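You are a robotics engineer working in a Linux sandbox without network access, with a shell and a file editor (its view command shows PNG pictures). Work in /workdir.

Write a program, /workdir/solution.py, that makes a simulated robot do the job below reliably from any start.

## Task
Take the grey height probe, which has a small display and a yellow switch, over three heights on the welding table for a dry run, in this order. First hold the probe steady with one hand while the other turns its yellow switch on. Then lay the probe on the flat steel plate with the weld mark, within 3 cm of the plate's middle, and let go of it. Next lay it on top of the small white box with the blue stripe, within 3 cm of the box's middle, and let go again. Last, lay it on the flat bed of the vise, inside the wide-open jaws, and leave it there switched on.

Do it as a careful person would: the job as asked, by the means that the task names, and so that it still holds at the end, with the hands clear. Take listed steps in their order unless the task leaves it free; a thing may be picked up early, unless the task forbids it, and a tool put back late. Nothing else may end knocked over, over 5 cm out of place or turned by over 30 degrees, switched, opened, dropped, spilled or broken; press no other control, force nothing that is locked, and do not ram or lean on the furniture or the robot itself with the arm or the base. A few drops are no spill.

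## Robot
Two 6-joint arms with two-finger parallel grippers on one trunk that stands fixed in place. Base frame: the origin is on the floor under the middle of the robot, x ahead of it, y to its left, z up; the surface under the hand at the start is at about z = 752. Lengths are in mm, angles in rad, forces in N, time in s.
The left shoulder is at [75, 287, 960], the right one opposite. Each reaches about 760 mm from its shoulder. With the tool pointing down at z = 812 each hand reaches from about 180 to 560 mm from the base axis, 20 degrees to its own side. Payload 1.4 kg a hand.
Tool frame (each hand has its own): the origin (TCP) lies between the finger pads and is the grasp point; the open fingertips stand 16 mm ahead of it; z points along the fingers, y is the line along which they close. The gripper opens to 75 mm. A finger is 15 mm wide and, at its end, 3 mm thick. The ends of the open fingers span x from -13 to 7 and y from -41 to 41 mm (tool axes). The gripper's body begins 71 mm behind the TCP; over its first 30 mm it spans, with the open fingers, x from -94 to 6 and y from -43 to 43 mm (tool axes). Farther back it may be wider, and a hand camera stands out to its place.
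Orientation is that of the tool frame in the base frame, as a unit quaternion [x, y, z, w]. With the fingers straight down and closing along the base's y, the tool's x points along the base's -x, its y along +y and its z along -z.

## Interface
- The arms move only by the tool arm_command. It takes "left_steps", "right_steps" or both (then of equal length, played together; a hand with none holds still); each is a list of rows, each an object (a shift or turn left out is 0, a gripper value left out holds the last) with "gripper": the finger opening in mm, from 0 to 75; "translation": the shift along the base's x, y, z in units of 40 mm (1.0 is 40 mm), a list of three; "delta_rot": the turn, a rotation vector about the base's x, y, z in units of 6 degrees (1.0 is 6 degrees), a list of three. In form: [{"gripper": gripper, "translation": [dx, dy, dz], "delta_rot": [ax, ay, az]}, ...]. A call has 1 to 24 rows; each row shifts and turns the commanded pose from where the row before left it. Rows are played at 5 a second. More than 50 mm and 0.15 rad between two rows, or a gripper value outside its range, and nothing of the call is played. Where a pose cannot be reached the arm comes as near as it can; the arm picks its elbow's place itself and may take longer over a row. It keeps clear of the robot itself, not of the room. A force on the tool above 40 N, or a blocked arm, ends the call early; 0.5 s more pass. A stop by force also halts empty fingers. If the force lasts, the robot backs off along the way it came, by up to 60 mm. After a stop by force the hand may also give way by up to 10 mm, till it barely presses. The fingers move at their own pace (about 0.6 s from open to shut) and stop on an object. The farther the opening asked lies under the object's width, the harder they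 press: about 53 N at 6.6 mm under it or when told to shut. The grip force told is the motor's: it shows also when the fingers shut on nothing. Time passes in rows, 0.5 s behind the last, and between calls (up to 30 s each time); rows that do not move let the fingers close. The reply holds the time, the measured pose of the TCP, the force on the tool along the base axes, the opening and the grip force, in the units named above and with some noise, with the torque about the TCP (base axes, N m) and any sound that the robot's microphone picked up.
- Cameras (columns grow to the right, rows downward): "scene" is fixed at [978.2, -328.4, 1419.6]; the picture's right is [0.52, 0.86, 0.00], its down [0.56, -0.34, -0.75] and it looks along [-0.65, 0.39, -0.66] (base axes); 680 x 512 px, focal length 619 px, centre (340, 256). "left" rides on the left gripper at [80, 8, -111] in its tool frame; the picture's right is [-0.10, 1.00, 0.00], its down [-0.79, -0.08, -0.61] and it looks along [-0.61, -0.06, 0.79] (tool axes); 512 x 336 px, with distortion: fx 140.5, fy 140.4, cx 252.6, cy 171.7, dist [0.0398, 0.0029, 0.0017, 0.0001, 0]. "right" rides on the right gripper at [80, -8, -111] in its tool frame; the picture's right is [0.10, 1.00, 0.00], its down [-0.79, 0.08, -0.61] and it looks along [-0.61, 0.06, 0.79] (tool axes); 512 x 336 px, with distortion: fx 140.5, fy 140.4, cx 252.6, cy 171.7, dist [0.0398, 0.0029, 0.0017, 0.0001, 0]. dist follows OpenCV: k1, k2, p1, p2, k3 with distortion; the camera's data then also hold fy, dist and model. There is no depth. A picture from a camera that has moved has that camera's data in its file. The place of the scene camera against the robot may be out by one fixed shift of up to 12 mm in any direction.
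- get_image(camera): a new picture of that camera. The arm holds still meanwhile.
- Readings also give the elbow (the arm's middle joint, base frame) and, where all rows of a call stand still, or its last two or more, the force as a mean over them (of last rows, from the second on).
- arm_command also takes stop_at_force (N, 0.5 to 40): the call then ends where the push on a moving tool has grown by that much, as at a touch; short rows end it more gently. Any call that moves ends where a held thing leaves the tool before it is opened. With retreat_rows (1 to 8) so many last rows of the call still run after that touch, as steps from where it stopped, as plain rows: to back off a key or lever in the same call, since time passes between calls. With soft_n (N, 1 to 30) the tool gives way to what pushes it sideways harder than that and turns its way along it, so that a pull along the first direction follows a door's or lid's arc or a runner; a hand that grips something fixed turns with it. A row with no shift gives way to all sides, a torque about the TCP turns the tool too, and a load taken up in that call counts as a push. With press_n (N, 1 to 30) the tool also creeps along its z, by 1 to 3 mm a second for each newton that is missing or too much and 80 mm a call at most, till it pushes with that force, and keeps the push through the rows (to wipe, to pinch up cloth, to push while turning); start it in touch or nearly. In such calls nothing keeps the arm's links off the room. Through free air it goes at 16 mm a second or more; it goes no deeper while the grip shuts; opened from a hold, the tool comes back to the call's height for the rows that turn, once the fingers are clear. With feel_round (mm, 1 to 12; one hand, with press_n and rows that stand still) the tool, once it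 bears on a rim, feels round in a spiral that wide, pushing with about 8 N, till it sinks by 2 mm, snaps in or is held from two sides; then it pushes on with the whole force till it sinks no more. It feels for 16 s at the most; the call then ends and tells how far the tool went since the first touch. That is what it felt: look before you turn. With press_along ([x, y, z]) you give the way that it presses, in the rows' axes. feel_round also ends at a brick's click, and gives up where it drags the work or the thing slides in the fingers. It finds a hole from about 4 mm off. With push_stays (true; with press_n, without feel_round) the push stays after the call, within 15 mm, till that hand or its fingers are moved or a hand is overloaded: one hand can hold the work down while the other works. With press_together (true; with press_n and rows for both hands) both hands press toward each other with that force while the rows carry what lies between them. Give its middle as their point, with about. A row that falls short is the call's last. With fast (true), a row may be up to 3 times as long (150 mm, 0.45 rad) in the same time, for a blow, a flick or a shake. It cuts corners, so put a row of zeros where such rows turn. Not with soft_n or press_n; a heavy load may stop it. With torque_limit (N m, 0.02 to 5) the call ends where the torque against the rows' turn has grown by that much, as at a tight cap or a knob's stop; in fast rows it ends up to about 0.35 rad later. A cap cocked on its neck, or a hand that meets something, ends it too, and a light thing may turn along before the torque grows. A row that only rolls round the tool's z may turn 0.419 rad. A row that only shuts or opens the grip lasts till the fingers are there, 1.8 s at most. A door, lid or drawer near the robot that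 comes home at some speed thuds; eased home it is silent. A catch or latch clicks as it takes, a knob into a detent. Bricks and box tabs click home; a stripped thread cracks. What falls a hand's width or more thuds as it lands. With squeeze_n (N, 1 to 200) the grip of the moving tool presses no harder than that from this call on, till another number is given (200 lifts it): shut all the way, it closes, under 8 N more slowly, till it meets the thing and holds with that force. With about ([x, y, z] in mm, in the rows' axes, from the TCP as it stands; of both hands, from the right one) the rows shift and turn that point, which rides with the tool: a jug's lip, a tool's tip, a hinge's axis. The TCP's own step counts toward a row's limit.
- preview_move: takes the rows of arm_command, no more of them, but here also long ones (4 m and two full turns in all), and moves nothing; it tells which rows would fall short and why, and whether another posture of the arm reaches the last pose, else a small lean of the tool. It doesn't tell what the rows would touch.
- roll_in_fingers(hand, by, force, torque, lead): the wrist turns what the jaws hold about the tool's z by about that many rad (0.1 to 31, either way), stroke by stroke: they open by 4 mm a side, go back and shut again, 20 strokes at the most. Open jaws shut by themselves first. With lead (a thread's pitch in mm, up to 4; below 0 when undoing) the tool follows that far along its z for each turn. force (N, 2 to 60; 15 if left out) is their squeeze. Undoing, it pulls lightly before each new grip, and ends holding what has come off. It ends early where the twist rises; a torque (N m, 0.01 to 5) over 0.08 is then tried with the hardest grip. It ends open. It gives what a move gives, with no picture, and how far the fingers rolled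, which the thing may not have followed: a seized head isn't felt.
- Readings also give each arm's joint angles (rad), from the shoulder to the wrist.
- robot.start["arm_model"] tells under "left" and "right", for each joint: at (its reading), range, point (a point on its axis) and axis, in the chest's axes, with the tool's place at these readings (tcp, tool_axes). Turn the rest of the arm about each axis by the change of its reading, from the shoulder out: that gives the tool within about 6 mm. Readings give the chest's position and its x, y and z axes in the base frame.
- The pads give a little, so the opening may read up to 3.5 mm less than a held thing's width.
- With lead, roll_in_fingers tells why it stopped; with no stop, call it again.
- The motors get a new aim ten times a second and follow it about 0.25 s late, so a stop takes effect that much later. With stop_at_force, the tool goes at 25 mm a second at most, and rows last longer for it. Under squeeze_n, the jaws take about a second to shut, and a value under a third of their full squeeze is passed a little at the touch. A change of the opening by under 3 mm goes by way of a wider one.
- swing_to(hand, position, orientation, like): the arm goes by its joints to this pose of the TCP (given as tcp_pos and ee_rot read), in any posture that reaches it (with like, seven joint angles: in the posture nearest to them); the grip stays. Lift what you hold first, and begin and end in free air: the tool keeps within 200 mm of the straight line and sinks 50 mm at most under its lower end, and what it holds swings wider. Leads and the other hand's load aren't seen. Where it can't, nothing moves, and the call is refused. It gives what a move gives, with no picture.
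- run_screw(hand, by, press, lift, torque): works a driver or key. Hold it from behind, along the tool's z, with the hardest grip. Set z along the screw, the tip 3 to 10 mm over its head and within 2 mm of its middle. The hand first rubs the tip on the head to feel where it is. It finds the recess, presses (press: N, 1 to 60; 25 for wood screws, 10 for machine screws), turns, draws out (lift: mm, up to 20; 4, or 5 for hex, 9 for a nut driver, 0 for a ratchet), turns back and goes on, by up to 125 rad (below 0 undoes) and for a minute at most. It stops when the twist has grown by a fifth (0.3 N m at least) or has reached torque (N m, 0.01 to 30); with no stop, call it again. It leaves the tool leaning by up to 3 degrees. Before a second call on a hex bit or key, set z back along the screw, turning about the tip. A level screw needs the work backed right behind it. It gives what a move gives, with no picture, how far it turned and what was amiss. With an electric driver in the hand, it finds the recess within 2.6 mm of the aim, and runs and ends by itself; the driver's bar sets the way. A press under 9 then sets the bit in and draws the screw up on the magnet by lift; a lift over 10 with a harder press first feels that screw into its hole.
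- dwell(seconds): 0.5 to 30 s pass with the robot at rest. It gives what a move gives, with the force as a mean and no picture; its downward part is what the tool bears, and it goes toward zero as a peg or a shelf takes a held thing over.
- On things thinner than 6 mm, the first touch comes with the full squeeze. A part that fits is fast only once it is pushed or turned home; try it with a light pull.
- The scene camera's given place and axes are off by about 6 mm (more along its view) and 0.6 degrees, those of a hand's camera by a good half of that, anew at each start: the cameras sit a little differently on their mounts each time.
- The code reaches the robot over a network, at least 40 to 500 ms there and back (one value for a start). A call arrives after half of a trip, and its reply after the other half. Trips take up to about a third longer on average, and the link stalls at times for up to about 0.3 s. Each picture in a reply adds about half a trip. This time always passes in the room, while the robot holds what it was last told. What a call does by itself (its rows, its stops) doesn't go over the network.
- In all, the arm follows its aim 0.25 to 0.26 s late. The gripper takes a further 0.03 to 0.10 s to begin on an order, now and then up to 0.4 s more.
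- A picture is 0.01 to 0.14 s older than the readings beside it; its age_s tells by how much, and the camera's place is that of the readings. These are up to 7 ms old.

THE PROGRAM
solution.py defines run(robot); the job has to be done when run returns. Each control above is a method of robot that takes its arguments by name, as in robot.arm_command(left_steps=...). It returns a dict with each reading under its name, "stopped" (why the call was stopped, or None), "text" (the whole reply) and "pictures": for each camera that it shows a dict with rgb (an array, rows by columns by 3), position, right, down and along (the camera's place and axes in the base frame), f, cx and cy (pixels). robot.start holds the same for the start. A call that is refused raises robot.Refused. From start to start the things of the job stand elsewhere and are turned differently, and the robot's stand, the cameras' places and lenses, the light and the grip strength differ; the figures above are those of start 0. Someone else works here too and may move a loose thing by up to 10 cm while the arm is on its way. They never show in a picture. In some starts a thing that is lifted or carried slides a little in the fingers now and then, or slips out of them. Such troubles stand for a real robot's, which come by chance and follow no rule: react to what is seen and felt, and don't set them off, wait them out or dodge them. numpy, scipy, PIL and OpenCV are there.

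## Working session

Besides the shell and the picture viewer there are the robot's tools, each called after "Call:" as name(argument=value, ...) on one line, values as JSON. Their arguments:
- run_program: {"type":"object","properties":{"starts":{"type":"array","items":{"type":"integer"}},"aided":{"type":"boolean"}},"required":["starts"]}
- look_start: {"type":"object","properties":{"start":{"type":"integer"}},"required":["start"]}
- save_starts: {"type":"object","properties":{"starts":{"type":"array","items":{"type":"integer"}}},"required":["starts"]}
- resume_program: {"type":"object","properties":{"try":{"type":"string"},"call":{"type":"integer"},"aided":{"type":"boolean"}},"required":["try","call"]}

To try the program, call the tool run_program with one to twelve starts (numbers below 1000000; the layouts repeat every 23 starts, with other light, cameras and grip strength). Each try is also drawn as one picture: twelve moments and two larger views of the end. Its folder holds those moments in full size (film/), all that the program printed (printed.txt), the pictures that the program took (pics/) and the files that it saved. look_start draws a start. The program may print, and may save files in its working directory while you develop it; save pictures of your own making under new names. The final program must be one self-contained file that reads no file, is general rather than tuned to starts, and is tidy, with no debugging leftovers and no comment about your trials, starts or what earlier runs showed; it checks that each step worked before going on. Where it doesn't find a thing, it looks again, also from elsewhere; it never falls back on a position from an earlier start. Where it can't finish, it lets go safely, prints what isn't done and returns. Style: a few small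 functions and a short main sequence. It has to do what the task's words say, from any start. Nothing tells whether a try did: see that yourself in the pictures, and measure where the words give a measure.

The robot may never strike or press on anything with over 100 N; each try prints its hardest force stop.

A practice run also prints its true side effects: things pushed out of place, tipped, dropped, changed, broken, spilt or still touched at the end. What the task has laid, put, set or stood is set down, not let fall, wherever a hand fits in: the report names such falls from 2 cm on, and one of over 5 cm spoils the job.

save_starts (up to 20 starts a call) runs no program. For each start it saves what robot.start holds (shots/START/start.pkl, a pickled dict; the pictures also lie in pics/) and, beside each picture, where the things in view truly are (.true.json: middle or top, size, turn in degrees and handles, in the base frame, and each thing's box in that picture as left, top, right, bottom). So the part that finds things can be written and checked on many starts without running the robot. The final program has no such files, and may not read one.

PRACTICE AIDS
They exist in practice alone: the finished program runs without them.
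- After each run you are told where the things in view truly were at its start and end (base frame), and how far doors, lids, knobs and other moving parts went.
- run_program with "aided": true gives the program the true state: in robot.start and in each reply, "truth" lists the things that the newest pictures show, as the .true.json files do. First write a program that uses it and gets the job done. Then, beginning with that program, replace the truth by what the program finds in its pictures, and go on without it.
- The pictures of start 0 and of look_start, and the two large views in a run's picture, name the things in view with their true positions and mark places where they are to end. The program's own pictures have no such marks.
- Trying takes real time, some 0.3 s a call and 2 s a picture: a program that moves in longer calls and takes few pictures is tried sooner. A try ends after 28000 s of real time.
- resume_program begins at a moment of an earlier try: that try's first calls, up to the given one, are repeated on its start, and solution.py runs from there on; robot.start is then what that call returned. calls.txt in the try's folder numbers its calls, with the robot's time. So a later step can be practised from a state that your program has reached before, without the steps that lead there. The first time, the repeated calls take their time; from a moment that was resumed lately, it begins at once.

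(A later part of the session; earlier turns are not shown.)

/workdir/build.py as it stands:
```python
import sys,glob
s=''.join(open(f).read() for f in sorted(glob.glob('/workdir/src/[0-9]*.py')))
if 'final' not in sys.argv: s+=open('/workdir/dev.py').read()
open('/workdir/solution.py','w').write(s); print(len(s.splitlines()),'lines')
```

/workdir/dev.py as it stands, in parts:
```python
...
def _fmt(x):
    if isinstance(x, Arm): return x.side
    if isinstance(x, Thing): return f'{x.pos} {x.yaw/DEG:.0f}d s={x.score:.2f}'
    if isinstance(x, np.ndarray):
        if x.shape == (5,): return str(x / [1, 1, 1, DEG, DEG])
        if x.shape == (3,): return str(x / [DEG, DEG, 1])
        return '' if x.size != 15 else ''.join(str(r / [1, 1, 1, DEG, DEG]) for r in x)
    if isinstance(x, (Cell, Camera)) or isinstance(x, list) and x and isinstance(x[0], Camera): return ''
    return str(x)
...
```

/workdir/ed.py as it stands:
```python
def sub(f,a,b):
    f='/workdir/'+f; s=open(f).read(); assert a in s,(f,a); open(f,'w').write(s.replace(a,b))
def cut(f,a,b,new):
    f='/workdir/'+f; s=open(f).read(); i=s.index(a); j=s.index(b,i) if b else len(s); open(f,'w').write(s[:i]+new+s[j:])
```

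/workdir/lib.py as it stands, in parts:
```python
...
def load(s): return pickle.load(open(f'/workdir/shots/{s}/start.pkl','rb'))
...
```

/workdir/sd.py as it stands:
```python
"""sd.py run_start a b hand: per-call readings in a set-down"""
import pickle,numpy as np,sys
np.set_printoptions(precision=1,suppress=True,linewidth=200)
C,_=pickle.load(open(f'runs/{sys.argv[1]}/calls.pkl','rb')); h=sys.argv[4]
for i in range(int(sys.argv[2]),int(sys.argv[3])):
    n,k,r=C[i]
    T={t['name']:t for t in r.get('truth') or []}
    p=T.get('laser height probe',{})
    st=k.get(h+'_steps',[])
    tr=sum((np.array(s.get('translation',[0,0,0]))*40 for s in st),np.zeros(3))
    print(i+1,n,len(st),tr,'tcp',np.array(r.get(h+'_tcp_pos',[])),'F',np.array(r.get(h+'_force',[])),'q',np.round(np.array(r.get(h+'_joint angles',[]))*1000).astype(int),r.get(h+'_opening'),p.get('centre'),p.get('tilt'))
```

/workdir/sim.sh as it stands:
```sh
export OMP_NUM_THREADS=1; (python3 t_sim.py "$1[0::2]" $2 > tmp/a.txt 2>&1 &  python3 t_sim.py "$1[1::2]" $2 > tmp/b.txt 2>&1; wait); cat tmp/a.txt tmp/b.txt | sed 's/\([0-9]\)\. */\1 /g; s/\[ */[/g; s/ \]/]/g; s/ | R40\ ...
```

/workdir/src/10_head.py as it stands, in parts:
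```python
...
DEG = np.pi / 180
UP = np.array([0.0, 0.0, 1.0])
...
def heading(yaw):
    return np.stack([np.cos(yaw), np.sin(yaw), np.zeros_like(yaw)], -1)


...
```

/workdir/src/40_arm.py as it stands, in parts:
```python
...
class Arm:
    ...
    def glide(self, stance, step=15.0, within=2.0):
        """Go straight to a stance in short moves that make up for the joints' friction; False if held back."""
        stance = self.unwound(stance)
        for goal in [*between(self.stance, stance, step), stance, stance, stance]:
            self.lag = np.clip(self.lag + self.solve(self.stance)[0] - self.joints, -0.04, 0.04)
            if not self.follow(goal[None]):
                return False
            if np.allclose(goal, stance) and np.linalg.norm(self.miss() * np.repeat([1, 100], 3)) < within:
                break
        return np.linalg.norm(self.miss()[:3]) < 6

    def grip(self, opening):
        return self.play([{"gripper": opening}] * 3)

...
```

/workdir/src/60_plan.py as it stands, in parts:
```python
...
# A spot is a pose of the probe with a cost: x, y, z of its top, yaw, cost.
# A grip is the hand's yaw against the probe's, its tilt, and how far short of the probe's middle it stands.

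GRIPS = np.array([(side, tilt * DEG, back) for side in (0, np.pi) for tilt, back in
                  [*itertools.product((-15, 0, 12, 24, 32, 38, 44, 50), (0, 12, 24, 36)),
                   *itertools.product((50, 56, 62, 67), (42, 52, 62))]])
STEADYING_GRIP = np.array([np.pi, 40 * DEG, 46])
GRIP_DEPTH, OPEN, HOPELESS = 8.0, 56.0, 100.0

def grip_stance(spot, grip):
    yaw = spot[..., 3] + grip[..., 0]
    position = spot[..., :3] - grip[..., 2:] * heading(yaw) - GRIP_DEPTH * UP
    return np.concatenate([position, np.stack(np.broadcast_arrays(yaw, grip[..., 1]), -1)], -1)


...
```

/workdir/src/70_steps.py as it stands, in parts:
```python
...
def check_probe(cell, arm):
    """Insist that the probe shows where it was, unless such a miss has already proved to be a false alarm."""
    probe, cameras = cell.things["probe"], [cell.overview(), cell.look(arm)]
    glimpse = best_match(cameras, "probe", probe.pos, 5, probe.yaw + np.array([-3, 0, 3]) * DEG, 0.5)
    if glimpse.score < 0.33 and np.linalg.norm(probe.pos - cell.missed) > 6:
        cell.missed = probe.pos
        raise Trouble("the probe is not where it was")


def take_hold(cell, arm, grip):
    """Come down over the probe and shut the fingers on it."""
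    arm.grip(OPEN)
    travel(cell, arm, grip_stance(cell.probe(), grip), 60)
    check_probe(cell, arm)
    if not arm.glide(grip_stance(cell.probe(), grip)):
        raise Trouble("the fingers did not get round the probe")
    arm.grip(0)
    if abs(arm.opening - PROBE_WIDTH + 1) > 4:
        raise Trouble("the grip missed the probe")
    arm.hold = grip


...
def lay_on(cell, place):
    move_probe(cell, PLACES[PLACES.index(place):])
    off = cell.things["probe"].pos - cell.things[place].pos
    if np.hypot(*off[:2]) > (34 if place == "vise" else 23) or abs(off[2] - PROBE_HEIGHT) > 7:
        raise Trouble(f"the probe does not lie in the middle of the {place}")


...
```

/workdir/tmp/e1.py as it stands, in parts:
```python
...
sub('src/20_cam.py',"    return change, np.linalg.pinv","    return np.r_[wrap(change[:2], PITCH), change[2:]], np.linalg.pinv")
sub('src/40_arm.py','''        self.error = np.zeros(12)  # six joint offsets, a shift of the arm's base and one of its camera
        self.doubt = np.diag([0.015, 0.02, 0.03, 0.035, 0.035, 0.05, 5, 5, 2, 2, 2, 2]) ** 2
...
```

```bash
cd /workdir && python3 - <<'EOF'
from ed import *
sub('src/60_plan.py','(50, 56, 62, 67), (42','(50, 53, 57, 62, 67), (42')
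EOF
DX=36 DY=-10 bash sim.sh '[22,12,15,20]' '' 220; python3 build.py
```

```text
22 L53/62 z35>[380 80]-90 K R12/0 z47>[392 -93]-160 | R1/0 z85>[433 -278]-127 | R50/24 z85>[681 -162]180 | room3 199c 249s cpu15
15 L50/0 z35>[420 200]-90 K L0/0 z47>[416 30]14 | R24/0 z85>[569 -138]32 | R67/62 z85>[765 -14]-0 | room3 201c 258s cpu16
12 L53/42 z35>[400 140]-90 K L0/0 z47>[372 -28]9 | R0/0 z85>[347 -184]-45 | L67/42 z85>[673 -24]0 | room4 201c 253s cpu15
20 L50/24 z35>[400 140]-90 K L24/0 z47>[467 -29]19 | R12/0 z85>[496 -232]-58 | R50/24 z100>[681 -63]-0 | room3 202c 262s cpu16
1023 lines
```

Call:
run_program(starts=[37,45,44,38,35,46], aided=true)

```text
start 37: the program ran to its end; ended at 450 s after 265 calls; force stops 0; side effects: none; picture: runs/017_start37/film.png
truly, at the start (base frame, mm): laser height probe middle [546.0, 186.0, 767.0], turned 0.0 degrees; probe switch middle [491.0, 186.0, 789.0], turned to -0.0 degrees (shut 0.0, open 60.0); weld test plate middle [330.0, 112.0, 758.0], turned 6.0 degrees; nozzle box middle [321.0, -178.0, 777.0], turned 33.0 degrees; vise bed top [595.0, -2.0, 802.0], turned -90.0 degrees; clear spatter guard middle [522.0, -230.0, 787.0], turned -96.0 degrees; vise screw middle [595.0, -274.0, 821.0], turned to 2700.0 degrees (shut 0.0, open 360.0); vise jaw middle [595.0, -96.0, 822.0], slid to 30.0 (shut -70.0, open 36.0); machine vise middle [595.0, -60.0, 798.0], turned -90.0 degrees; pendant enabling button middle [555.0, 395.0, 796.0], slid to -0.0 (shut 0.0, open 3.0); pendant stop button middle [610.0, 371.0, 836.0], slid to 0.0 (shut 0.0, open 6.0)
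truly, at the end (base frame, mm): laser height probe middle [604.0, -12.0, 817.0], turned -176.0 degrees; probe switch middle [659.0, -8.0, 839.0], turned to 60.0 degrees (shut 0.0, open 60.0); weld test plate middle [330.0, 112.0, 758.0], turned 6.0 degrees; nozzle box middle [383.0, -216.0, 777.0], turned 28.0 degrees; vise bed top [595.0, -2.0, 802.0], turned -90.0 degrees; GAS key middle [503.0, 529.0, 812.0], slid to -0.0 (shut 0.0, open 2.0); HOLD key middle [521.0, 506.0, 812.0], slid to -0.0 (shut 0.0, open 2.0); RUN key middle [538.0, 484.0, 812.0], slid to -0.0 (shut 0.0, open 2.0); pendant enabling button middle [555.0, 395.0, 796.0], slid to -0.0 (shut 0.0, open 3.0); DEL key middle [526.0, 547.0, 812.0], slid to -0.0 (shut 0.0, open 2.0); clear spatter guard middle [522.0, -230.0, 787.0], turned -96.0 degrees; REC key middle [544.0, 524.0, 812.0], slid to -0.0 (shut 0.0, open 2.0); SPEED key middle [561.0, 502.0, 812.0], slid to -0.0 (shut 0.0, open 2.0); pendant stop button middle [610.0, 371.0, 836.0], slid to 0.0 (shut 0.0, open 6.0); Y plus key middle [549.0, 565.0, 812.0], slid to -0.0 (shut 0.0, open 2.0); vise screw middle [595.0, -274.0, 821.0], turned to 2700.0 degrees (shut 0.0, open 360.0)
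truly, parts that move: probe switch turns from 0 (shut) to 60 (open) degrees: -0 at the start, -0 to 60 on the way, 60 at the end; vise screw turns from 0 (shut) to 360 (open) degrees: 2700 at the start, 2700 to 2700 on the way, 2700 at the end; vise jaw slides from -70 (shut) to 36 (open) mm: 30 at the start, 30 to 30 on the way, 30 at the end; pendant enabling button slides from 0 (shut) to 3 (open) mm: -0 at the start, -0 to -0 on the way, -0 at the end; pendant stop button slides from 0 (shut) to 6 (open) mm: 0 at the start, 0 to 0 on the way, 0 at the end; RUN key slides from 0 (shut) to 2 (open) mm: -0 at the start, -0 to -0 on the way, -0 at the end; HOLD key slides from 0 (shut) to 2 (open) mm: -0 at the start, -0 to -0 on the way, -0 at the end; SPEED key slides from 0 (shut) to 2 (open) mm: -0 at the start, -0 to -0 on the way, -0 at the end

start 45: the program ran to its end; ended at 464 s after 268 calls; force stops 0; side effects: none; picture: runs/017_start45/film.png
truly, at the start (base frame, mm): laser height probe middle [705.0, 37.0, 767.0], turned 0.0 degrees; probe switch middle [649.0, 37.0, 789.0], turned to -0.0 degrees (shut 0.0, open 60.0); weld test plate middle [356.0, -83.0, 758.0], turned 20.0 degrees; nozzle box middle [397.0, -268.0, 777.0], turned -127.0 degrees; vise bed top [645.0, -139.0, 802.0], turned -90.0 degrees; CLEAR key middle [536.0, 501.0, 812.0], slid to -0.0 (shut 0.0, open 2.0); GAS key middle [553.0, 479.0, 812.0], slid to -0.0 (shut 0.0, open 2.0); HOME key middle [559.0, 519.0, 812.0], slid to -0.0 (shut 0.0, open 2.0); HOLD key middle [571.0, 456.0, 812.0], slid to -0.0 (shut 0.0, open 2.0); DEL key middle [576.0, 497.0, 812.0], slid to -0.0 (shut 0.0, open 2.0); RUN key middle [588.0, 434.0, 812.0], slid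 to -0.0 (shut 0.0, open 2.0); Z plus key middle [582.0, 537.0, 812.0], slid to -0.0 (shut 0.0, open 2.0); REC key middle [594.0, 474.0, 812.0], slid to -0.0 (shut 0.0, open 2.0); Y plus key middle [599.0, 514.0, 812.0], slid to -0.0 (shut 0.0, open 2.0); SPEED key middle [611.0, 452.0, 812.0], slid to -0.0 (shut 0.0, open 2.0); X plus key middle [617.0, 492.0, 812.0], slid to -0.0 (shut 0.0, open 2.0)
truly, at the end (base frame, mm): laser height probe middle [657.0, -149.0, 817.0], turned 2.0 degrees; probe switch middle [601.0, -151.0, 839.0], turned to 60.0 degrees (shut 0.0, open 60.0); weld test plate middle [356.0, -83.0, 758.0], turned 20.0 degrees; nozzle box middle [397.0, -268.0, 777.0], turned -127.0 degrees; vise bed top [645.0, -139.0, 802.0], turned -90.0 degrees; CLEAR key middle [536.0, 501.0, 812.0], slid to -0.0 (shut 0.0, open 2.0); GAS key middle [553.0, 479.0, 812.0], slid to -0.0 (shut 0.0, open 2.0); HOLD key middle [571.0, 456.0, 812.0], slid to -0.0 (shut 0.0, open 2.0); clear spatter guard middle [572.0, -367.0, 787.0], turned -96.0 degrees; HOME key middle [559.0, 519.0, 812.0], slid to -0.0 (shut 0.0, open 2.0); RUN key middle [588.0, 434.0, 812.0], slid to -0.0 (shut 0.0, open 2.0); DEL key middle [576.0, 497.0, 812.0], slid to -0.0 (shut 0.0, open 2.0); REC key middle [594.0, 474.0, 812.0], slid to -0.0 (shut 0.0, open 2.0); pendant enabling button middle [605.0, 345.0, 796.0], slid to -0.0 (shut 0.0, open 3.0); SPEED key middle [611.0, 452.0, 812.0], slid to -0.0 (shut 0.0, open 2.0); Z plus key middle [582.0, 537.0, 812.0], slid to -0.0 (shut 0.0, open 2.0)
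truly, parts that move: probe switch turns from 0 (shut) to 60 (open) degrees: -0 at the start, -0 to 60 on the way, 60 at the end; CLEAR key slides from 0 (shut) to 2 (open) mm: -0 at the start, -0 to -0 on the way, -0 at the end; GAS key slides from 0 (shut) to 2 (open) mm: -0 at the start, -0 to -0 on the way, -0 at the end; HOME key slides from 0 (shut) to 2 (open) mm: -0 at the start, -0 to -0 on the way, -0 at the end; HOLD key slides from 0 (shut) to 2 (open) mm: -0 at the start, -0 to -0 on the way, -0 at the end; DEL key slides from 0 (shut) to 2 (open) mm: -0 at the start, -0 to -0 on the way, -0 at the end; RUN key slides from 0 (shut) to 2 (open) mm: -0 at the start, -0 to -0 on the way, -0 at the end; Z plus key slides from 0 (shut) to 2 (open) mm: -0 at the start, -0 to -0 on the way, -0 at the end

start 44: the program ran to its end; ended at 492 s after 264 calls; force stops 0; side effects: none; picture: runs/017_start44/film.png
truly, at the start (base frame, mm): laser height probe middle [486.0, -20.0, 767.0], turned 0.0 degrees; probe switch middle [431.0, -20.0, 789.0], turned to -0.0 degrees (shut 0.0, open 60.0); weld test plate middle [263.0, -260.0, 758.0], turned -164.0 degrees; nozzle box middle [421.0, -354.0, 777.0], turned 144.0 degrees; vise bed top [595.0, -210.0, 802.0], turned -90.0 degrees; CLEAR key middle [486.0, 451.0, 812.0], slid to -0.0 (shut 0.0, open 2.0); GAS key middle [503.0, 429.0, 812.0], slid to -0.0 (shut 0.0, open 2.0); HOLD key middle [521.0, 406.0, 812.0], slid to -0.0 (shut 0.0, open 2.0); RUN key middle [538.0, 384.0, 812.0], slid to -0.0 (shut 0.0, open 2.0); pendant enabling button middle [555.0, 295.0, 796.0], slid to -0.0 (shut 0.0, open 3.0); HOME key middle [509.0, 469.0, 812.0], slid to -0.0 (shut 0.0,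 open 2.0); DEL key middle [526.0, 447.0, 812.0], slid to -0.0 (shut 0.0, open 2.0); REC key middle [544.0, 424.0, 812.0], slid to -0.0 (shut 0.0, open 2.0); SPEED key middle [561.0, 402.0, 812.0], slid to -0.0 (shut 0.0, open 2.0); vise jaw middle [595.0, -304.0, 822.0], slid to 30.0 (shut -70.0, open 36.0); clear spatter guard middle [522.0, -438.0, 787.0], turned -96.0 degrees
truly, at the end (base frame, mm): laser height probe middle [599.0, -227.0, 817.0], turned 180.0 degrees; probe switch middle [654.0, -227.0, 839.0], turned to 60.0 degrees (shut 0.0, open 60.0); weld test plate middle [263.0, -260.0, 758.0], turned -164.0 degrees; nozzle box middle [421.0, -354.0, 777.0], turned 144.0 degrees; vise bed top [595.0, -210.0, 802.0], turned -90.0 degrees; CLEAR key middle [486.0, 451.0, 812.0], slid to -0.0 (shut 0.0, open 2.0); GAS key middle [503.0, 429.0, 812.0], slid to -0.0 (shut 0.0, open 2.0); HOLD key middle [521.0, 406.0, 812.0], slid to -0.0 (shut 0.0, open 2.0); HOME key middle [509.0, 469.0, 812.0], slid to -0.0 (shut 0.0, open 2.0); DEL key middle [526.0, 447.0, 812.0], slid to -0.0 (shut 0.0, open 2.0); RUN key middle [538.0, 384.0, 812.0], slid to -0.0 (shut 0.0, open 2.0); clear spatter guard middle [522.0, -438.0, 787.0], turned -96.0 degrees; REC key middle [544.0, 424.0, 812.0], slid to -0.0 (shut 0.0, open 2.0); Z plus key middle [532.0, 487.0, 812.0], slid to -0.0 (shut 0.0, open 2.0); SPEED key middle [561.0, 402.0, 812.0], slid to -0.0 (shut 0.0, open 2.0); Y plus key middle [549.0, 464.0, 812.0], slid to -0.0 (shut 0.0, open 2.0)
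truly, parts that move: probe switch turns from 0 (shut) to 60 (open) degrees: -0 at the start, -0 to 60 on the way, 60 at the end; CLEAR key slides from 0 (shut) to 2 (open) mm: -0 at the start, -0 to -0 on the way, -0 at the end; GAS key slides from 0 (shut) to 2 (open) mm: -0 at the start, -0 to -0 on the way, -0 at the end; HOLD key slides from 0 (shut) to 2 (open) mm: -0 at the start, -0 to -0 on the way, -0 at the end; RUN key slides from 0 (shut) to 2 (open) mm: -0 at the start, -0 to -0 on the way, -0 at the end; pendant enabling button slides from 0 (shut) to 3 (open) mm: -0 at the start, -0 to -0 on the way, -0 at the end; HOME key slides from 0 (shut) to 2 (open) mm: -0 at the start, -0 to -0 on the way, -0 at the end; DEL key slides from 0 (shut) to 2 (open) mm: -0 at the start, -0 to -0 on the way, -0 at the end

start 38: the program ran to its end; ended at 493 s after 265 calls; force stops 0; side effects: none; picture: runs/017_start38/film.png
truly, at the start (base frame, mm): laser height probe middle [601.0, 183.0, 767.0], turned 0.0 degrees; probe switch middle [545.0, 183.0, 789.0], turned to -0.0 degrees (shut 0.0, open 60.0); weld test plate middle [380.0, 40.0, 758.0], turned 14.0 degrees; nozzle box middle [533.0, -128.0, 777.0], turned -178.0 degrees; vise bed top [745.0, 9.0, 802.0], turned -90.0 degrees; CLEAR key middle [486.0, 501.0, 812.0], slid to -0.0 (shut 0.0, open 2.0); GAS key middle [503.0, 479.0, 812.0], slid to -0.0 (shut 0.0, open 2.0); HOME key middle [509.0, 519.0, 812.0], slid to -0.0 (shut 0.0, open 2.0); HOLD key middle [521.0, 456.0, 812.0], slid to -0.0 (shut 0.0, open 2.0); DEL key middle [526.0, 497.0, 812.0], slid to -0.0 (shut 0.0, open 2.0); Z plus key middle [532.0, 537.0, 812.0], slid to -0.0 (shut 0.0, open 2.0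); RUN key middle [538.0, 434.0, 812.0], slid to -0.0 (shut 0.0, open 2.0); REC key middle [544.0, 474.0, 812.0], slid to -0.0 (shut 0.0, open 2.0); Y plus key middle [549.0, 514.0, 812.0], slid to -0.0 (shut 0.0, open 2.0); Z minus key middle [554.0, 555.0, 812.0], slid to -0.0 (shut 0.0, open 2.0); SPEED key middle [561.0, 452.0, 812.0], slid to -0.0 (shut 0.0, open 2.0)
truly, at the end (base frame, mm): laser height probe middle [752.0, -2.0, 817.0], turned 2.0 degrees; probe switch middle [696.0, -4.0, 839.0], turned to 60.0 degrees (shut 0.0, open 60.0); weld test plate middle [380.0, 40.0, 758.0], turned 14.0 degrees; nozzle box middle [533.0, -128.0, 777.0], turned -178.0 degrees; vise bed top [745.0, 9.0, 802.0], turned -90.0 degrees; CLEAR key middle [486.0, 501.0, 812.0], slid to -0.0 (shut 0.0, open 2.0); GAS key middle [503.0, 479.0, 812.0], slid to -0.0 (shut 0.0, open 2.0); HOLD key middle [521.0, 456.0, 812.0], slid to -0.0 (shut 0.0, open 2.0); RUN key middle [538.0, 434.0, 812.0], slid to -0.0 (shut 0.0, open 2.0); HOME key middle [509.0, 519.0, 812.0], slid to -0.0 (shut 0.0, open 2.0); DEL key middle [526.0, 497.0, 812.0], slid to -0.0 (shut 0.0, open 2.0); REC key middle [544.0, 474.0, 812.0], slid to -0.0 (shut 0.0, open 2.0); pendant enabling button middle [555.0, 345.0, 796.0], slid to -0.0 (shut 0.0, open 3.0); SPEED key middle [561.0, 452.0, 812.0], slid to -0.0 (shut 0.0, open 2.0); Z plus key middle [532.0, 537.0, 812.0], slid to -0.0 (shut 0.0, open 2.0); Y plus key middle [549.0, 514.0, 812.0], slid to -0.0 (shut 0.0, open 2.0)
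truly, parts that move: probe switch turns from 0 (shut) to 60 (open) degrees: -0 at the start, -0 to 60 on the way, 60 at the end; CLEAR key slides from 0 (shut) to 2 (open) mm: -0 at the start, -0 to -0 on the way, -0 at the end; GAS key slides from 0 (shut) to 2 (open) mm: -0 at the start, -0 to -0 on the way, -0 at the end; HOME key slides from 0 (shut) to 2 (open) mm: -0 at the start, -0 to -0 on the way, -0 at the end; HOLD key slides from 0 (shut) to 2 (open) mm: -0 at the start, -0 to -0 on the way, -0 at the end; DEL key slides from 0 (shut) to 2 (open) mm: -0 at the start, -0 to -0 on the way, -0 at the end; Z plus key slides from 0 (shut) to 2 (open) mm: -0 at the start, -0 to -0 on the way, -0 at the end; RUN key slides from 0 (shut) to 2 (open) mm: -0 at the start, -0 to -0 on the way, -0 at the end

start 35: the program ran to its end; ended at 665 s after 360 calls; force stops 0; side effects: none; picture: runs/017_start35/film.png
truly, at the start (base frame, mm): laser height probe middle [725.0, 162.0, 767.0], turned 0.0 degrees; probe switch middle [669.0, 162.0, 789.0], turned to -0.0 degrees (shut 0.0, open 60.0); weld test plate middle [336.0, -18.0, 758.0], turned -6.0 degrees; nozzle box middle [311.0, -174.0, 777.0], turned 135.0 degrees; vise bed top [645.0, 0.0, 802.0], turned -90.0 degrees; clear spatter guard middle [572.0, -228.0, 787.0], turned -96.0 degrees; pendant enabling button middle [605.0, 295.0, 796.0], slid to -0.0 (shut 0.0, open 3.0); vise jaw middle [645.0, -94.0, 822.0], slid to 30.0 (shut -70.0, open 36.0); HOLD key middle [571.0, 406.0, 812.0], slid to -0.0 (shut 0.0, open 2.0); RUN key middle [588.0, 384.0, 812.0], slid to -0.0 (shut 0.0, open 2.0); GAS key middle [553.0, 429.0, 812.0], slid to -0.0 (shut 0.0, open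 2.0); pendant stop button middle [660.0, 271.0, 836.0], slid to 0.0 (shut 0.0, open 6.0); CLEAR key middle [536.0, 451.0, 812.0], slid to -0.0 (shut 0.0, open 2.0); machine vise middle [645.0, -58.0, 798.0], turned -90.0 degrees; REC key middle [594.0, 424.0, 812.0], slid to -0.0 (shut 0.0, open 2.0); SPEED key middle [611.0, 402.0, 812.0], slid to -0.0 (shut 0.0, open 2.0)
truly, at the end (base frame, mm): laser height probe middle [658.0, -16.0, 817.0], turned -3.0 degrees; probe switch middle [602.0, -13.0, 839.0], turned to 60.0 degrees (shut 0.0, open 60.0); weld test plate middle [336.0, -18.0, 758.0], turned -6.0 degrees; nozzle box middle [311.0, -174.0, 777.0], turned 135.0 degrees; vise bed top [645.0, 0.0, 802.0], turned -90.0 degrees; CLEAR key middle [536.0, 451.0, 812.0], slid to -0.0 (shut 0.0, open 2.0); GAS key middle [553.0, 429.0, 812.0], slid to -0.0 (shut 0.0, open 2.0); HOLD key middle [571.0, 406.0, 812.0], slid to -0.0 (shut 0.0, open 2.0); HOME key middle [559.0, 469.0, 812.0], slid to -0.0 (shut 0.0, open 2.0); DEL key middle [576.0, 447.0, 812.0], slid to -0.0 (shut 0.0, open 2.0); RUN key middle [588.0, 384.0, 812.0], slid to -0.0 (shut 0.0, open 2.0); REC key middle [594.0, 424.0, 812.0], slid to -0.0 (shut 0.0, open 2.0); Z plus key middle [582.0, 487.0, 812.0], slid to -0.0 (shut 0.0, open 2.0); Y plus key middle [599.0, 464.0, 812.0], slid to -0.0 (shut 0.0, open 2.0); SPEED key middle [611.0, 402.0, 812.0], slid to -0.0 (shut 0.0, open 2.0); clear spatter guard middle [572.0, -228.0, 787.0], turned -96.0 degrees
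truly, parts that move: probe switch turns from 0 (shut) to 60 (open) degrees: -0 at the start, -0 to 60 on the way, 60 at the end; pendant enabling button slides from 0 (shut) to 3 (open) mm: -0 at the start, -0 to -0 on the way, -0 at the end; vise jaw slides from -70 (shut) to 36 (open) mm: 30 at the start, 30 to 30 on the way, 30 at the end; HOLD key slides from 0 (shut) to 2 (open) mm: -0 at the start, -0 to -0 on the way, -0 at the end; RUN key slides from 0 (shut) to 2 (open) mm: -0 at the start, -0 to -0 on the way, -0 at the end; GAS key slides from 0 (shut) to 2 (open) mm: -0 at the start, -0 to -0 on the way, -0 at the end; pendant stop button slides from 0 (shut) to 6 (open) mm: 0 at the start, 0 to 0 on the way, 0 at the end; CLEAR key slides from 0 (shut) to 2 (open) mm: -0 at the start, -0 to -0 on the way, -0 at the end

start 46: the program ran to its end; ended at 557 s after 275 calls; force stops 0; side effects: none; picture: runs/017_start46/film.png
truly, at the start (base frame, mm): laser height probe middle [642.0, 39.0, 767.0], turned 0.0 degrees; probe switch middle [587.0, 39.0, 789.0], turned to -0.0 degrees (shut 0.0, open 60.0); weld test plate middle [363.0, 63.0, 758.0], turned -136.0 degrees; nozzle box middle [341.0, -147.0, 777.0], turned -84.0 degrees; vise bed top [645.0, -75.0, 802.0], turned -90.0 degrees; pendant enabling button middle [605.0, 345.0, 796.0], slid to -0.0 (shut 0.0, open 3.0); pendant stop button middle [660.0, 321.0, 836.0], slid to 0.0 (shut 0.0, open 6.0); clear spatter guard middle [572.0, -303.0, 787.0], turned -96.0 degrees; vise jaw middle [645.0, -169.0, 822.0], slid to 30.0 (shut -70.0, open 36.0)
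truly, at the end (base frame, mm): laser height probe middle [659.0, -82.0, 817.0], turned -179.0 degrees; probe switch middle [714.0, -81.0, 839.0], turned to 60.0 degrees (shut 0.0, open 60.0); weld test plate middle [363.0, 63.0, 758.0], turned -136.0 degrees; nozzle box middle [341.0, -147.0, 777.0], turned -84.0 degrees; vise bed top [645.0, -75.0, 802.0], turned -90.0 degrees; CLEAR key middle [536.0, 501.0, 812.0], slid to -0.0 (shut 0.0, open 2.0); GAS key middle [553.0, 479.0, 812.0], slid to -0.0 (shut 0.0, open 2.0); HOLD key middle [571.0, 456.0, 812.0], slid to -0.0 (shut 0.0, open 2.0); RUN key middle [588.0, 434.0, 812.0], slid to -0.0 (shut 0.0, open 2.0); HOME key middle [559.0, 519.0, 812.0], slid to -0.0 (shut 0.0, open 2.0); clear spatter guard middle [572.0, -303.0, 787.0], turned -96.0 degrees; DEL key middle [576.0, 497.0, 812.0], slid to -0.0 (shut 0.0, open 2.0); REC key middle [594.0, 474.0, 812.0], slid to -0.0 (shut 0.0, open 2.0); pendant enabling button middle [605.0, 345.0, 796.0], slid to -0.0 (shut 0.0, open 3.0); SPEED key middle [611.0, 452.0, 812.0], slid to -0.0 (shut 0.0, open 2.0); Z plus key middle [581.0, 537.0, 812.0], slid to -0.0 (shut 0.0, open 2.0)
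truly, parts that move: probe switch turns from 0 (shut) to 60 (open) degrees: -0 at the start, -0 to 60 on the way, 60 at the end; pendant enabling button slides from 0 (shut) to 3 (open) mm: -0 at the start, -0 to -0 on the way, -0 at the end; pendant stop button slides from 0 (shut) to 6 (open) mm: 0 at the start, 0 to 0 on the way, 0 at the end; vise jaw slides from -70 (shut) to 36 (open) mm: 30 at the start, 30 to 30 on the way, 30 at the end; RUN key slides from 0 (shut) to 2 (open) mm: -0 at the start, -0 to -0 on the way, -0 at the end; HOLD key slides from 0 (shut) to 2 (open) mm: -0 at the start, -0 to -0 on the way, -0 at the end; GAS key slides from 0 (shut) to 2 (open) mm: -0 at the start, -0 to -0 on the way, -0 at the end; SPEED key slides from 0 (shut) to 2 (open) mm: -0 at the start, -0 to -0 on the way, -0 at the end
```

```bash
cd /workdir; python3 tr.py 017; python3 rel.py 017; grep -h cpu runs/017*/trace.txt | xargs; for d in runs/017*; do echo $d glimpses $(grep glimpse $d/trace.txt | sed 's/.*s=//' | xargs) '| probe' $(grep "locate probe" $d/trace.txt | sed 's/.*s=\([0-9.]*\).*/\1/' | cut -c1-4| xargs); done
```

```text
017_start35 SWITCH_ON; #24L 0 50 12; #72R180 40 46; #86 glide right [463.1 137.5 774.   89.5  40. ] False miss [1.1 2.  6.7] [ 0.5 -0.2  0.1]; !fingers did not get round the probe; SWITCH_ON; #101L0 0 0; #146R180 40 46; click; PLATE; #195L0 0 0; !probe is not where it was; PLATE; #214L0 0 0; #236 NOT plate(130); BOX; #266R0 0 0; #285 NOT box(130); #310 NOT box(130); VISE; #310L 0 50 24
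017_start37 SWITCH_ON; #24L 0 12 0; #71R180 40 46; click; PLATE; #120L0 0 0; #171 NOT plate(130); BOX; #171R180 0 0; #221 NOT box(130); VISE; #221R180 50 24
017_start38 SWITCH_ON; #24L 0 24 0; #71R180 40 46; click; PLATE; #120L0 0 0; #138 NOT plate(130); BOX; #170R 0 12 12; #215 box(130) err[-5.  7. 25.] 10d s0.84 tilt0; VISE; #215R 0 67 42
017_start44 #24 guard(160) err[-13.  37.  35.] 4d s0.82 tilt0; SWITCH_ON; #24L 0 24 0; #77R180 40 46; click; PLATE; #126R180 0 0; #146 learn right False [-1.4  3.9 -8.7] [-3.  -1.9 -0.2] mount [-1.1 -3.1 -0.8]; #149 NOT plate(130); #179 NOT plate(130); BOX; #179R180 0 0; #198 NOT box(130); #223 NOT box(130); VISE; #223R180 24 0
017_start45 SWITCH_ON; #24L 0 53 52; #76R180 40 46; click; PLATE; #129R0 0 0; #149 NOT plate(130); BOX; #180R0 0 0; #199 NOT box(130); VISE; #224R 0 50 24
017_start46 SWITCH_ON; #24L 0 50 36; #75R180 40 46; click; PLATE; #123R180 0 0; BOX; #180R180 0 0; #200 NOT box(130); #226 NOT box(130); VISE; #226R180 50 24
017_start35 table fall3; table fall0; table fall0; plate 2 fall5 tilt4>0; box 1 fall0; vise 14,-19 fall1 Fmax 15
017_start37 table fall5 tilt3>0; table fall0; plate 3 fall1; box 2 fall0; vise 10,-7 fall1 Fmax 14
017_start38 table fall2; table fall0; plate 4 fall1; box 3 fall1; vise 7,-11 fall1 Fmax 15
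017_start44 table fall1; table fall0; plate 4 fall0; box 2 fall0; vise 4,-17 fall0 Fmax 14
017_start45 table fall3 tilt3>0; table fall0; plate 4 fall0; box 3 fall0; vise 12,-10 fall2 Fmax 18
017_start46 table fall1; table fall0; plate 2 fall0; box 4 fall1; vise 14,-7 fall2 tilt4>0 Fmax 14
cpu 119.926762063 cpu 96.01561217999999 cpu 97.95851006000001 cpu 98.67041619999999 cpu 98.050940396 cpu 95.627820152
runs/017_start35 glimpses 0.92 1.01 1.19 0.97 1.01 0.03 1.20 0.79 1.03 | probe 0.98 1.32 1.33 1.33 1.27 1.30 0.86 0.86 0.86
runs/017_start37 glimpses 1.15 1.06 0.98 1.20 1.20 0.98 | probe 1.17 1.27 1.28 0.87 1.25 0.88
runs/017_start38 glimpses 1.15 1.02 0.99 1.20 1.14 0.87 | probe 1.24 1.34 1.31 1.26 1.28 0.91
runs/017_start44 glimpses 0.75 1.01 0.98 0.86 0.88 1.14 | probe 1.29 1.38 1.34 0.85 1.34 1.06
runs/017_start45 glimpses 0.86 0.93 0.80 1.04 0.70 0.80 | probe 0.87 1.18 1.13 1.27 1.07 0.98
runs/017_start46 glimpses 0.94 1.03 1.04 1.14 1.06 1.01 | probe 0.99 1.35 1.35 1.29 1.26 1.03
```

```bash
cd /workdir && python3 sd.py 017_start35 75 92 right | cut -c1-200; grep -n "locate box" runs/017_start37/trace.txt | cut -c1-150; sed -n '/lay_on  box/,/set_down/p' runs/017_start37/trace.txt | cut -c1-160 | tail -22
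```

```text
76 arm_command 7 [ 9.2 28.9  0.3] tcp [474.  145.  861.9] F [-10.3  -8.3  -1.2] q [ 728 1026    0  890  592 1072 -620] 55.8 [478.0, 180.0, 767.0] 0
77 get_image 0 [0. 0. 0.] tcp [] F [] q [] None [478.0, 180.0, 767.0] 0
78 get_image 0 [0. 0. 0.] tcp [] F [] q [] None [478.0, 180.0, 767.0] 0
79 arm_command 1 [ -6.4   5.3 -10.6] tcp [466.8 151.8 850. ] F [4.7 3.7 1.2] q [ 740 1035    0  925  546 1056 -616] 55.8 [478.0, 180.0, 767.0] 0
80 arm_command 1 [  1.8  -3.  -14.3] tcp [466.9 149.6 839.9] F [-5.3 -3.3  1.3] q [ 737 1040    0  953  517 1052 -621] 55.8 [478.0, 180.0, 767.0] 0
81 arm_command 1 [  1.8  -0.8 -16.7] tcp [468.1 149.8 823.8] F [-1.4 -0.1  2.9] q [ 735 1063    0  976  471 1056 -621] 55.8 [478.0, 180.0, 767.0] 0
82 arm_command 1 [  0.    0.4 -11.9] tcp [466.5 149.2 812.1] F [0.3 0.  2.3] q [ 737 1072    0 1007  431 1056 -621] 55.8 [478.0, 180.0, 767.0] 0
83 arm_command 1 [  1.9   0.8 -12.1] tcp [465.7 148.9 794.6] F [-8.5 -7.6  2.7] q [ 738 1110    0  993  424 1059 -616] 55.8 [478.0, 180.0, 767.0] 0
84 arm_command 1 [2.8 1.2 4.6] tcp [470.8 150.3 797.4] F [-6.8 -5.3  0.1] q [ 737 1112    0  986  410 1065 -618] 55.8 [478.0, 180.0, 767.0] 0
85 arm_command 1 [-1.9 -0.9  2.1] tcp [468.2 149.3 793.2] F [ 4.   3.2 -1.7] q [ 737 1114    0  997  408 1065 -618] 55.8 [478.0, 180.0, 767.0] 0
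86 arm_command 1 [0.3 1.1 6.9] tcp [467.6 148.5 793.4] F [ 1.7  2.2 -2.2] q [ 737 1108    0 1009  401 1065 -618] 55.8 [478.0, 180.0, 767.0] 0
87 arm_command 3 [0. 0. 0.] tcp [467.6 148.6 793.5] F [ 3.7  3.2 -1.4] q [ 737 1108    0 1009  401 1065 -618] 55.8 [478.0, 180.0, 767.0] 0
88 arm_command 1 [ 0.7  1.1 19.4] tcp [468.1 149.1 811.2] F [-2.5 -0.5 -2.3] q [ 735 1082    0  990  442 1054 -621] 55.8 [478.0, 180.0, 767.0] 0
89 arm_command 1 [ 0.5  0.  13.9] tcp [468.6 149.2 823.6] F [-1.1 -0.7 -1.9] q [ 735 1066    0  970  475 1056 -621] 55.8 [478.0, 180.0, 767.0] 0
90 arm_command 1 [-0.4 -0.7 13.6] tcp [469.4 150.  839.9] F [-1.7 -1.3 -2.1] q [ 735 1049    0  937  522 1054 -621] 55.8 [478.0, 180.0, 767.0] 0
91 arm_command 1 [-0.7 -1.8  9.4] tcp [468.4 147.4 847.7] F [ 7.2  6.6 -3.8] q [ 731 1033    0  934  546 1056 -620] 55.8 [478.0, 180.0, 767.0] 0
92 arm_command 24 [ -33.  -161.8    9.9] tcp [436.7 -10.3 865.6] F [ 4.2  2.9 -1.8] q [ 574  492    0 1766  283 1220 -466] 55.8 [478.0, 180.0, 767.0] 0
15:  #24 locate box () True [ 319.5 -180.7  802. ] 39d s=1.43 TRUE [ 316.2 -180.7  777. ] 33.0 tilt 0 sw -0.0
49:        #71 locate box (130) True [ 318.4 -180.8  802. ] 36d s=1.45 TRUE [ 316.2 -180.7  777. ] 33.0 tilt 0 sw 0.0
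85:    #119 locate box (130) True [ 317.7 -180.7  802. ] 37d s=1.46 TRUE [ 316.2 -180.7  777. ] 33.0 tilt 0 sw 60.0
104:      #137 locate box (130) True [ 315.6 -180.4  802. ] 34d s=1.17 TRUE [ 316.2 -180.7  777. ] 33.0 tilt 0 sw 60.0
109:      #140 locate box (130) True [ 315.8 -181.5  802. ] 34d s=1.17 TRUE [ 316.2 -180.7  777. ] 33.0 tilt 0 sw 60.0
125:        #171 locate box (130) True [ 318.  -181.1  802. ] 36d s=1.46 TRUE [ 316.2 -180.7  777. ] 33.0 tilt 0 sw 60.0
143:      #192 locate box (130) True [ 377.5 -219.3  802. ] 28d s=1.23 TRUE [ 378.2 -218.7  777. ] 28.0 tilt 0 sw 60.0
148:      #195 locate box (130) True [ 377.8 -219.7  802. ] 29d s=0.84 TRUE [ 378.2 -218.7  777. ] 28.0 tilt 0 sw 60.0
161:        #221 locate box (130) False  TRUE [ 378.2 -218.7  777. ] 28.0 tilt 0 sw 60.0
190:        #265 locate box (130) True [ 378. -219.  802.] 29d s=1.48 TRUE [ 378.2 -218.7  777. ] 28.0 tilt 0 sw 60.0
  #171 move_probe  ['box', 'vise']
    #171 carry  box right [180.   0.   0.] [ 319.5 -180.7  832.   234.     7.7]
      #171 take_hold  right [180.   0.   0.]
        #172 grip right (56.0,) -> 55.7
        #172 travel  right [325.6 107.5 786.  156.    0. ] 60
          #172 route [ 290.  -380.   950.   -17.2   11.5][ 307.8 -136.3  846.    69.4    5.7][325.6 107.5 846.  156.    0. ]
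        #177 learn right True [-0.3 -2.4 -1.9] [ 0.  -0.  -0.1] mount [-3.6 -0.4  0.9]
        #177 glimpse [326.2 107.7 794. ] -24d s=1.20
        #185 glide right [325.6 107.5 786.  156.    0. ] True miss [0.9 0.9 1.9] [ 0.3 -0.1 -0. ]
        #186 grip right (0,) -> 39.7
      #188 glide right [325.6 107.5 821.  156.    0. ] True miss [-0.5 -2.1 -2.8] [-0.4 -0.   0.1]
      #188 travel  right [ 250.7 -130.7  849.   414.     0. ] 10
        #188 route [325.6 107.5 821.  156.    0. ][288.1 -11.6 821.  105.    0. ][ 250.7 -130.7  859.    54.     0. ]
      #192 learn right True [-0.8  3.2  1.2] [0.1 0.2 0. ] mount [-3.7  0.1  0.9]
      #192 locate plate (130) True [325.  110.1 764. ] 6d s=0.85 TRUE [325.2 109.3 758. ] 6.0 tilt 0 sw 60.0
      #192 locate box (130) True [ 377.5 -219.3  802. ] 28d s=1.23 TRUE [ 378.2 -218.7  777. ] 28.0 tilt 0 sw 60.0
      #192 travel  right [ 377.5 -219.3  824.   414.     0. ] 35
        #192 route [ 250.7 -130.7  859.    54.     0. ][ 314.1 -175.   859.    54.     0. ][ 377.5 -219.3  859.    54.     0. ]
      #195 learn right True [0.2 0.8 0.2] [-0.  -0.1  0.1] mount [-3.8  0.1  0.8]
      #195 locate plate (130) True [325.2 108.6 764. ] 6d s=0.97 TRUE [325.2 109.3 758. ] 6.0 tilt 0 sw 60.0
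      #195 locate box (130) True [ 377.8 -219.7  802. ] 29d s=0.84 TRUE [ 378.2 -218.7  777. ] 28.0 tilt 0 sw 60.0
      #195 set_down  right [ 377.5 -219.3  832.   234.     7.7]
```

View /workdir/runs/017_start35/film.png

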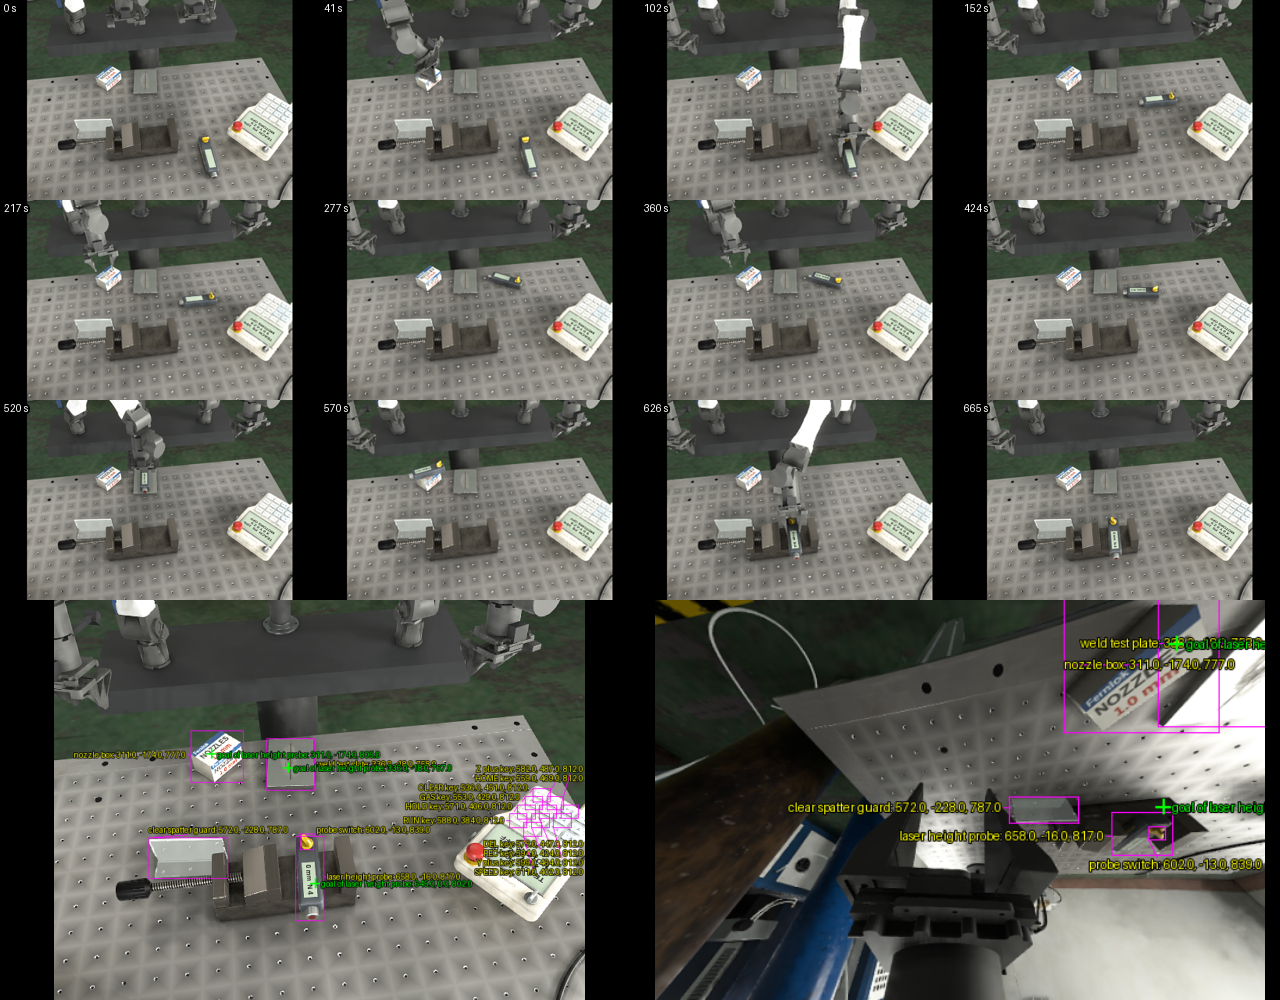

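```bash
cd /workdir && python3 - <<'EOF'
from ed import *
sub('src/60_plan.py',"its tilt, and how far short of the probe's middle it stands.","its tilt, and how far short of the probe's middle and below its top it stands.")
sub('src/60_plan.py',"(side, tilt * DEG, back) for","(side, tilt * DEG, back, 8) for")
sub('src/60_plan.py',"[np.pi, 40 * DEG, 46]","[np.pi, 40 * DEG, 46, 8]")
sub('src/60_plan.py',"GRIP_DEPTH, OPEN, HOPELESS = 8.0, 56.0, 100.0","OPEN, HOPELESS = 56.0, 100.0")
sub('src/60_plan.py',"grip[..., 2:] * heading(yaw) - GRIP_DEPTH * UP","grip[..., 2:3] * heading(yaw) - grip[..., 3:] * UP")
sub('src/70_steps.py',"    arm.hold = grip\n","    miss = arm.miss()[:3]\n    arm.hold = grip + [0, 0, miss @ heading(arm.stance[3]), miss[2]]\n")
sub('src/70_steps.py',"glimpse.score < 0.33","glimpse.score < 0.4")
sub('src/70_steps.py',"(34 if place","(38 if place")
sub('src/40_arm.py',"step), stance, stance, stance]:","step), *[stance] * 4]:")
sub('src/40_arm.py',"self.miss()[:3]) < 6","self.miss()[:3]) < 8")
sub('dev.py',"        if x.shape == (3,): return str(x / [DEG, DEG, 1])","        if x.shape == (4,): return str(x[:3] / [DEG, DEG, 1])")
EOF
cat > os_.py <<'EOF'
"""overshoot in descents: os_.py runs"""
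import pickle,numpy as np,sys,glob,re
res=[]
for run in sys.argv[1:]:
  for d in sorted(glob.glob(f'runs/{run}_start*')):
    C,_=pickle.load(open(d+'/calls.pkl','rb')); L=[l.strip() for l in open(d+'/trace.txt')]
    for j,l in enumerate(L):
        if ' glimpse ' in l and ' glide ' in L[j+1]:
            a=int(l.split()[0][1:]); b=int(L[j+1].split()[0][1:]); h=L[j+1].split()[2]
            miss=np.array(re.search(r'miss \[(.*?)\]',L[j+1])[1].split(),float)
            z=np.array([C[i][2][h+'_tcp_pos'][2] for i in range(a,b)])
            res.append((z[-1]-z.min()+miss[2],np.linalg.norm(miss),b-a))
res=np.array(res); print(len(res),np.percentile(res,[50,90,97,100],axis=0).round(1))
EOF
python3 os_.py 016 017; bash sim.sh 'range(23)' 3 420
```

```text
79 [[0.4 1.2 5. ]
 [3.2 2.4 8. ]
 [4.  3.8 8. ]
 [6.9 7.1 9. ]]
0 L50/36 SLIP[518 42 782] !slip L24/0 SLIP[518 115 782] !slip L12/0 z35>[480 200]-105 K L0/0 z47>[363 63]149 | R0/0 z85>[341 -147]96 | R50/24 z85>[645 -88]0 | room4 249c 325s cpu22
2 L12/0 z35>[420 240]-105 K L0/0 SLIP[363 182 782] !slip L0/0 z47>[262 10]47 | R0/0 z85>[261 -184]-64 | R24/0 SLIP[269 -165 832] !slip L24/0 z85>[492 -5]0 | room3 238c 310s cpu19
4 L50/0 SLIP[596 144 782] !slip L24/0 SLIP[607 151 782] !slip L38/0 z35>[380 180]-90 K L0/0 z47>[318 0]-93 | R1/0 z85>[377 -184]-153 | R24/12 z85>[550 -54]180 | room3 239c 306s cpu20
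6 L12/0 SLIP[491 64 782] !slip L50/0 z35>[400 200]-90 K L0/0 z47>[321 14]-53 | R0/0 SLIP[347 -75 782] !slip R0/24 z85>[355 -292]158 | R12/12 z85>[545 -171]-180 | room3 243c 306s cpu22
8 L44/0 z35>[320 80]-120 K R0/12 SLIP[330 60 782] !slip L12/12 SLIP[330 51 782] !slip L12/0 z47>[425 -12]-34 | R0/0 z85>[347 -157]96 | L50/24 z85>[592 45]180 | room3 254c 327s cpu18
10 L50/0 SLIP[655 131 782] !slip L38/12 SLIP[412 180 782] !slip L0/0 z35>[320 40]-120 K R0/0 z47>[449 -43]-47 | R0/0 z85>[458 -248]177 | R50/24 z100>[650 -4]-180 | room4 249c 319s cpu25
12 L50/12 SLIP[720 181 782] !slip L50/12 z35>[440 140]-90 K L0/0 z47>[336 -18]-6 | R0/0 SLIP[344 -29 794] !slip R0/0 z85>[311 -174]90 | R50/24 z85>[645 -13]-0 | room4 248c 322s cpu21
14 L12/0 SLIP[477 56 782] !slip L0/0 SLIP[476 69 782] !slip L0/0 z35>[460 180]-90 K L0/0 z47>[330 112]-24 | R0/0 z85>[321 -178]-117 | L50/24 z85>[595 -16]-0 | room4 250c 323s cpu24
16 L0/0 z35>[460 180]-90 K L0/0 z47>[264 -59]-48 | R0/0 z85>[375 -214]-60 | R24/12 SLIP[530 -46 832] !slip L50/24 z85>[556 -54]0 | room4 213c 268s cpu18
18 L24/0 z35>[420 40]-120 K L0/0 z47>[292 186]103 | R24/0 SLIP[292 181 794] !slip R50/0 SLIP[306 -239 782] !slip R0/0 z85>[397 -232]-91 | L50/24 z100>[617 45]-0 | room4 247c 336s cpu20
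20 L50/0 SLIP[549 199 782] !slip L12/0 SLIP[455 226 782] !slip L0/0 z35>[360 120]-120 K L0/0 z47>[431 -19]34 | R0/12 z85>[460 -222]-58 | R50/24 z100>[645 -53]-0 | room4 246c 322s cpu26
22 L53/42 SLIP[591 66 782] !slip L32/0 z35>[400 220]-90 K L0/0 z47>[356 -83]-145 | R1/0 z85>[397 -268]-127 | R50/24 z85>[645 -152]180 | room4 220c 286s cpu19
1 L50/0 SLIP[650 88 782] !slip L38/12 SLIP[593 108 782] !slip L50/0 z35>[400 160]-75 K L0/0 z47>[287 16]14 | R0/0 z85>[425 -220]-53 | R50/24 z85>[649 -55]-0 | room4 244c 319s cpu26
3 L0/0 SLIP[423 63 794] !slip L0/0 SLIP[427 68 794] !slip L0/0 z47>[420 -40]-135 K L0/0 z47>[380 114]-2 | R24/0 z85>[372 -217]-35 | L50/24 z85>[603 -4]0 | room3 250c 330s cpu23
5 L0/0 SLIP[424 203 782] !slip L24/0 z35>[400 0]-105 K L0/0 SLIP[394 11 782] !slip R0/0 z47>[268 82]-139 | R0/0 z85>[242 -193]101 | R24/12 z85>[518 -4]-0 | room3 249c 320s cpu20
7 L0/0 z35>[440 60]-105 K L0/0 z47>[287 -52]33 | R0/0 z85>[396 -264]54 | R50/24 SLIP[450 -62 782] !slip R32/24 SLIP[578 -53 832] !slip L67/42 z85>[587 -44]0 | room4 235c 311s cpu17
9 L0/12 z35>[380 240]-105 K L0/0 SLIP[394 154 782] !slip L44/24 z47>[351 70]141 | R0/0 SLIP[410 -97 832] !slip R0/0 z85>[406 -104]-151 | R50/24 z85>[595 40]180 | room4 245c 315s cpu18
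11 L50/0 z35>[400 0]-75 K R0/0 z80>[366 -223]-79 | R0/0 z85>[517 -226]-98 | R50/24 z85>[645 -156]-180 | room4 198c 243s cpu16
13 L50/0 SLIP[616 141 782] !slip L32/0 SLIP[526 174 782] !slip L12/0 z35>[380 240]-105 K L0/0 z47>[312 37]-110 | R0/0 z85>[397 -179]148 | R50/24 z85>[652 -4]180 | room4 244c 319s cpu22
15 L24/0 z35>[420 220]-90 K L0/0 z47>[380 40]14 | R12/12 z85>[533 -128]2 | R67/42 SLIP[557 -135 832] !slip R67/42 z85>[737 -5]-0 | room3 223c 294s cpu18
17 L50/0 z35>[400 0]-60 K R0/0 z47>[348 -195]146 | R0/0 z85>[436 -416]152 | R50/24 z100>[645 -195]-180 | room4 199c 248s cpu16
19 L44/12 z35>[360 -60]-120 K L0/0 z47>[370 122]-80 | R24/0 SLIP[367 92 794] !slip R12/0 SLIP[372 -240 832] !slip R0/0 z85>[369 -248]128 | L50/24 z85>[645 30]-180 | room4 244c 323s cpu20
21 L24/0 z35>[380 0]-120 K R0/0 SLIP[331 -76 782] !slip R0/12 SLIP[302 -280 794] !slip R0/0 z47>[263 -260]-104 | R0/0 z85>[421 -354]114 | R24/0 z100>[595 -224]180 | room2 243c 301s cpu23
```

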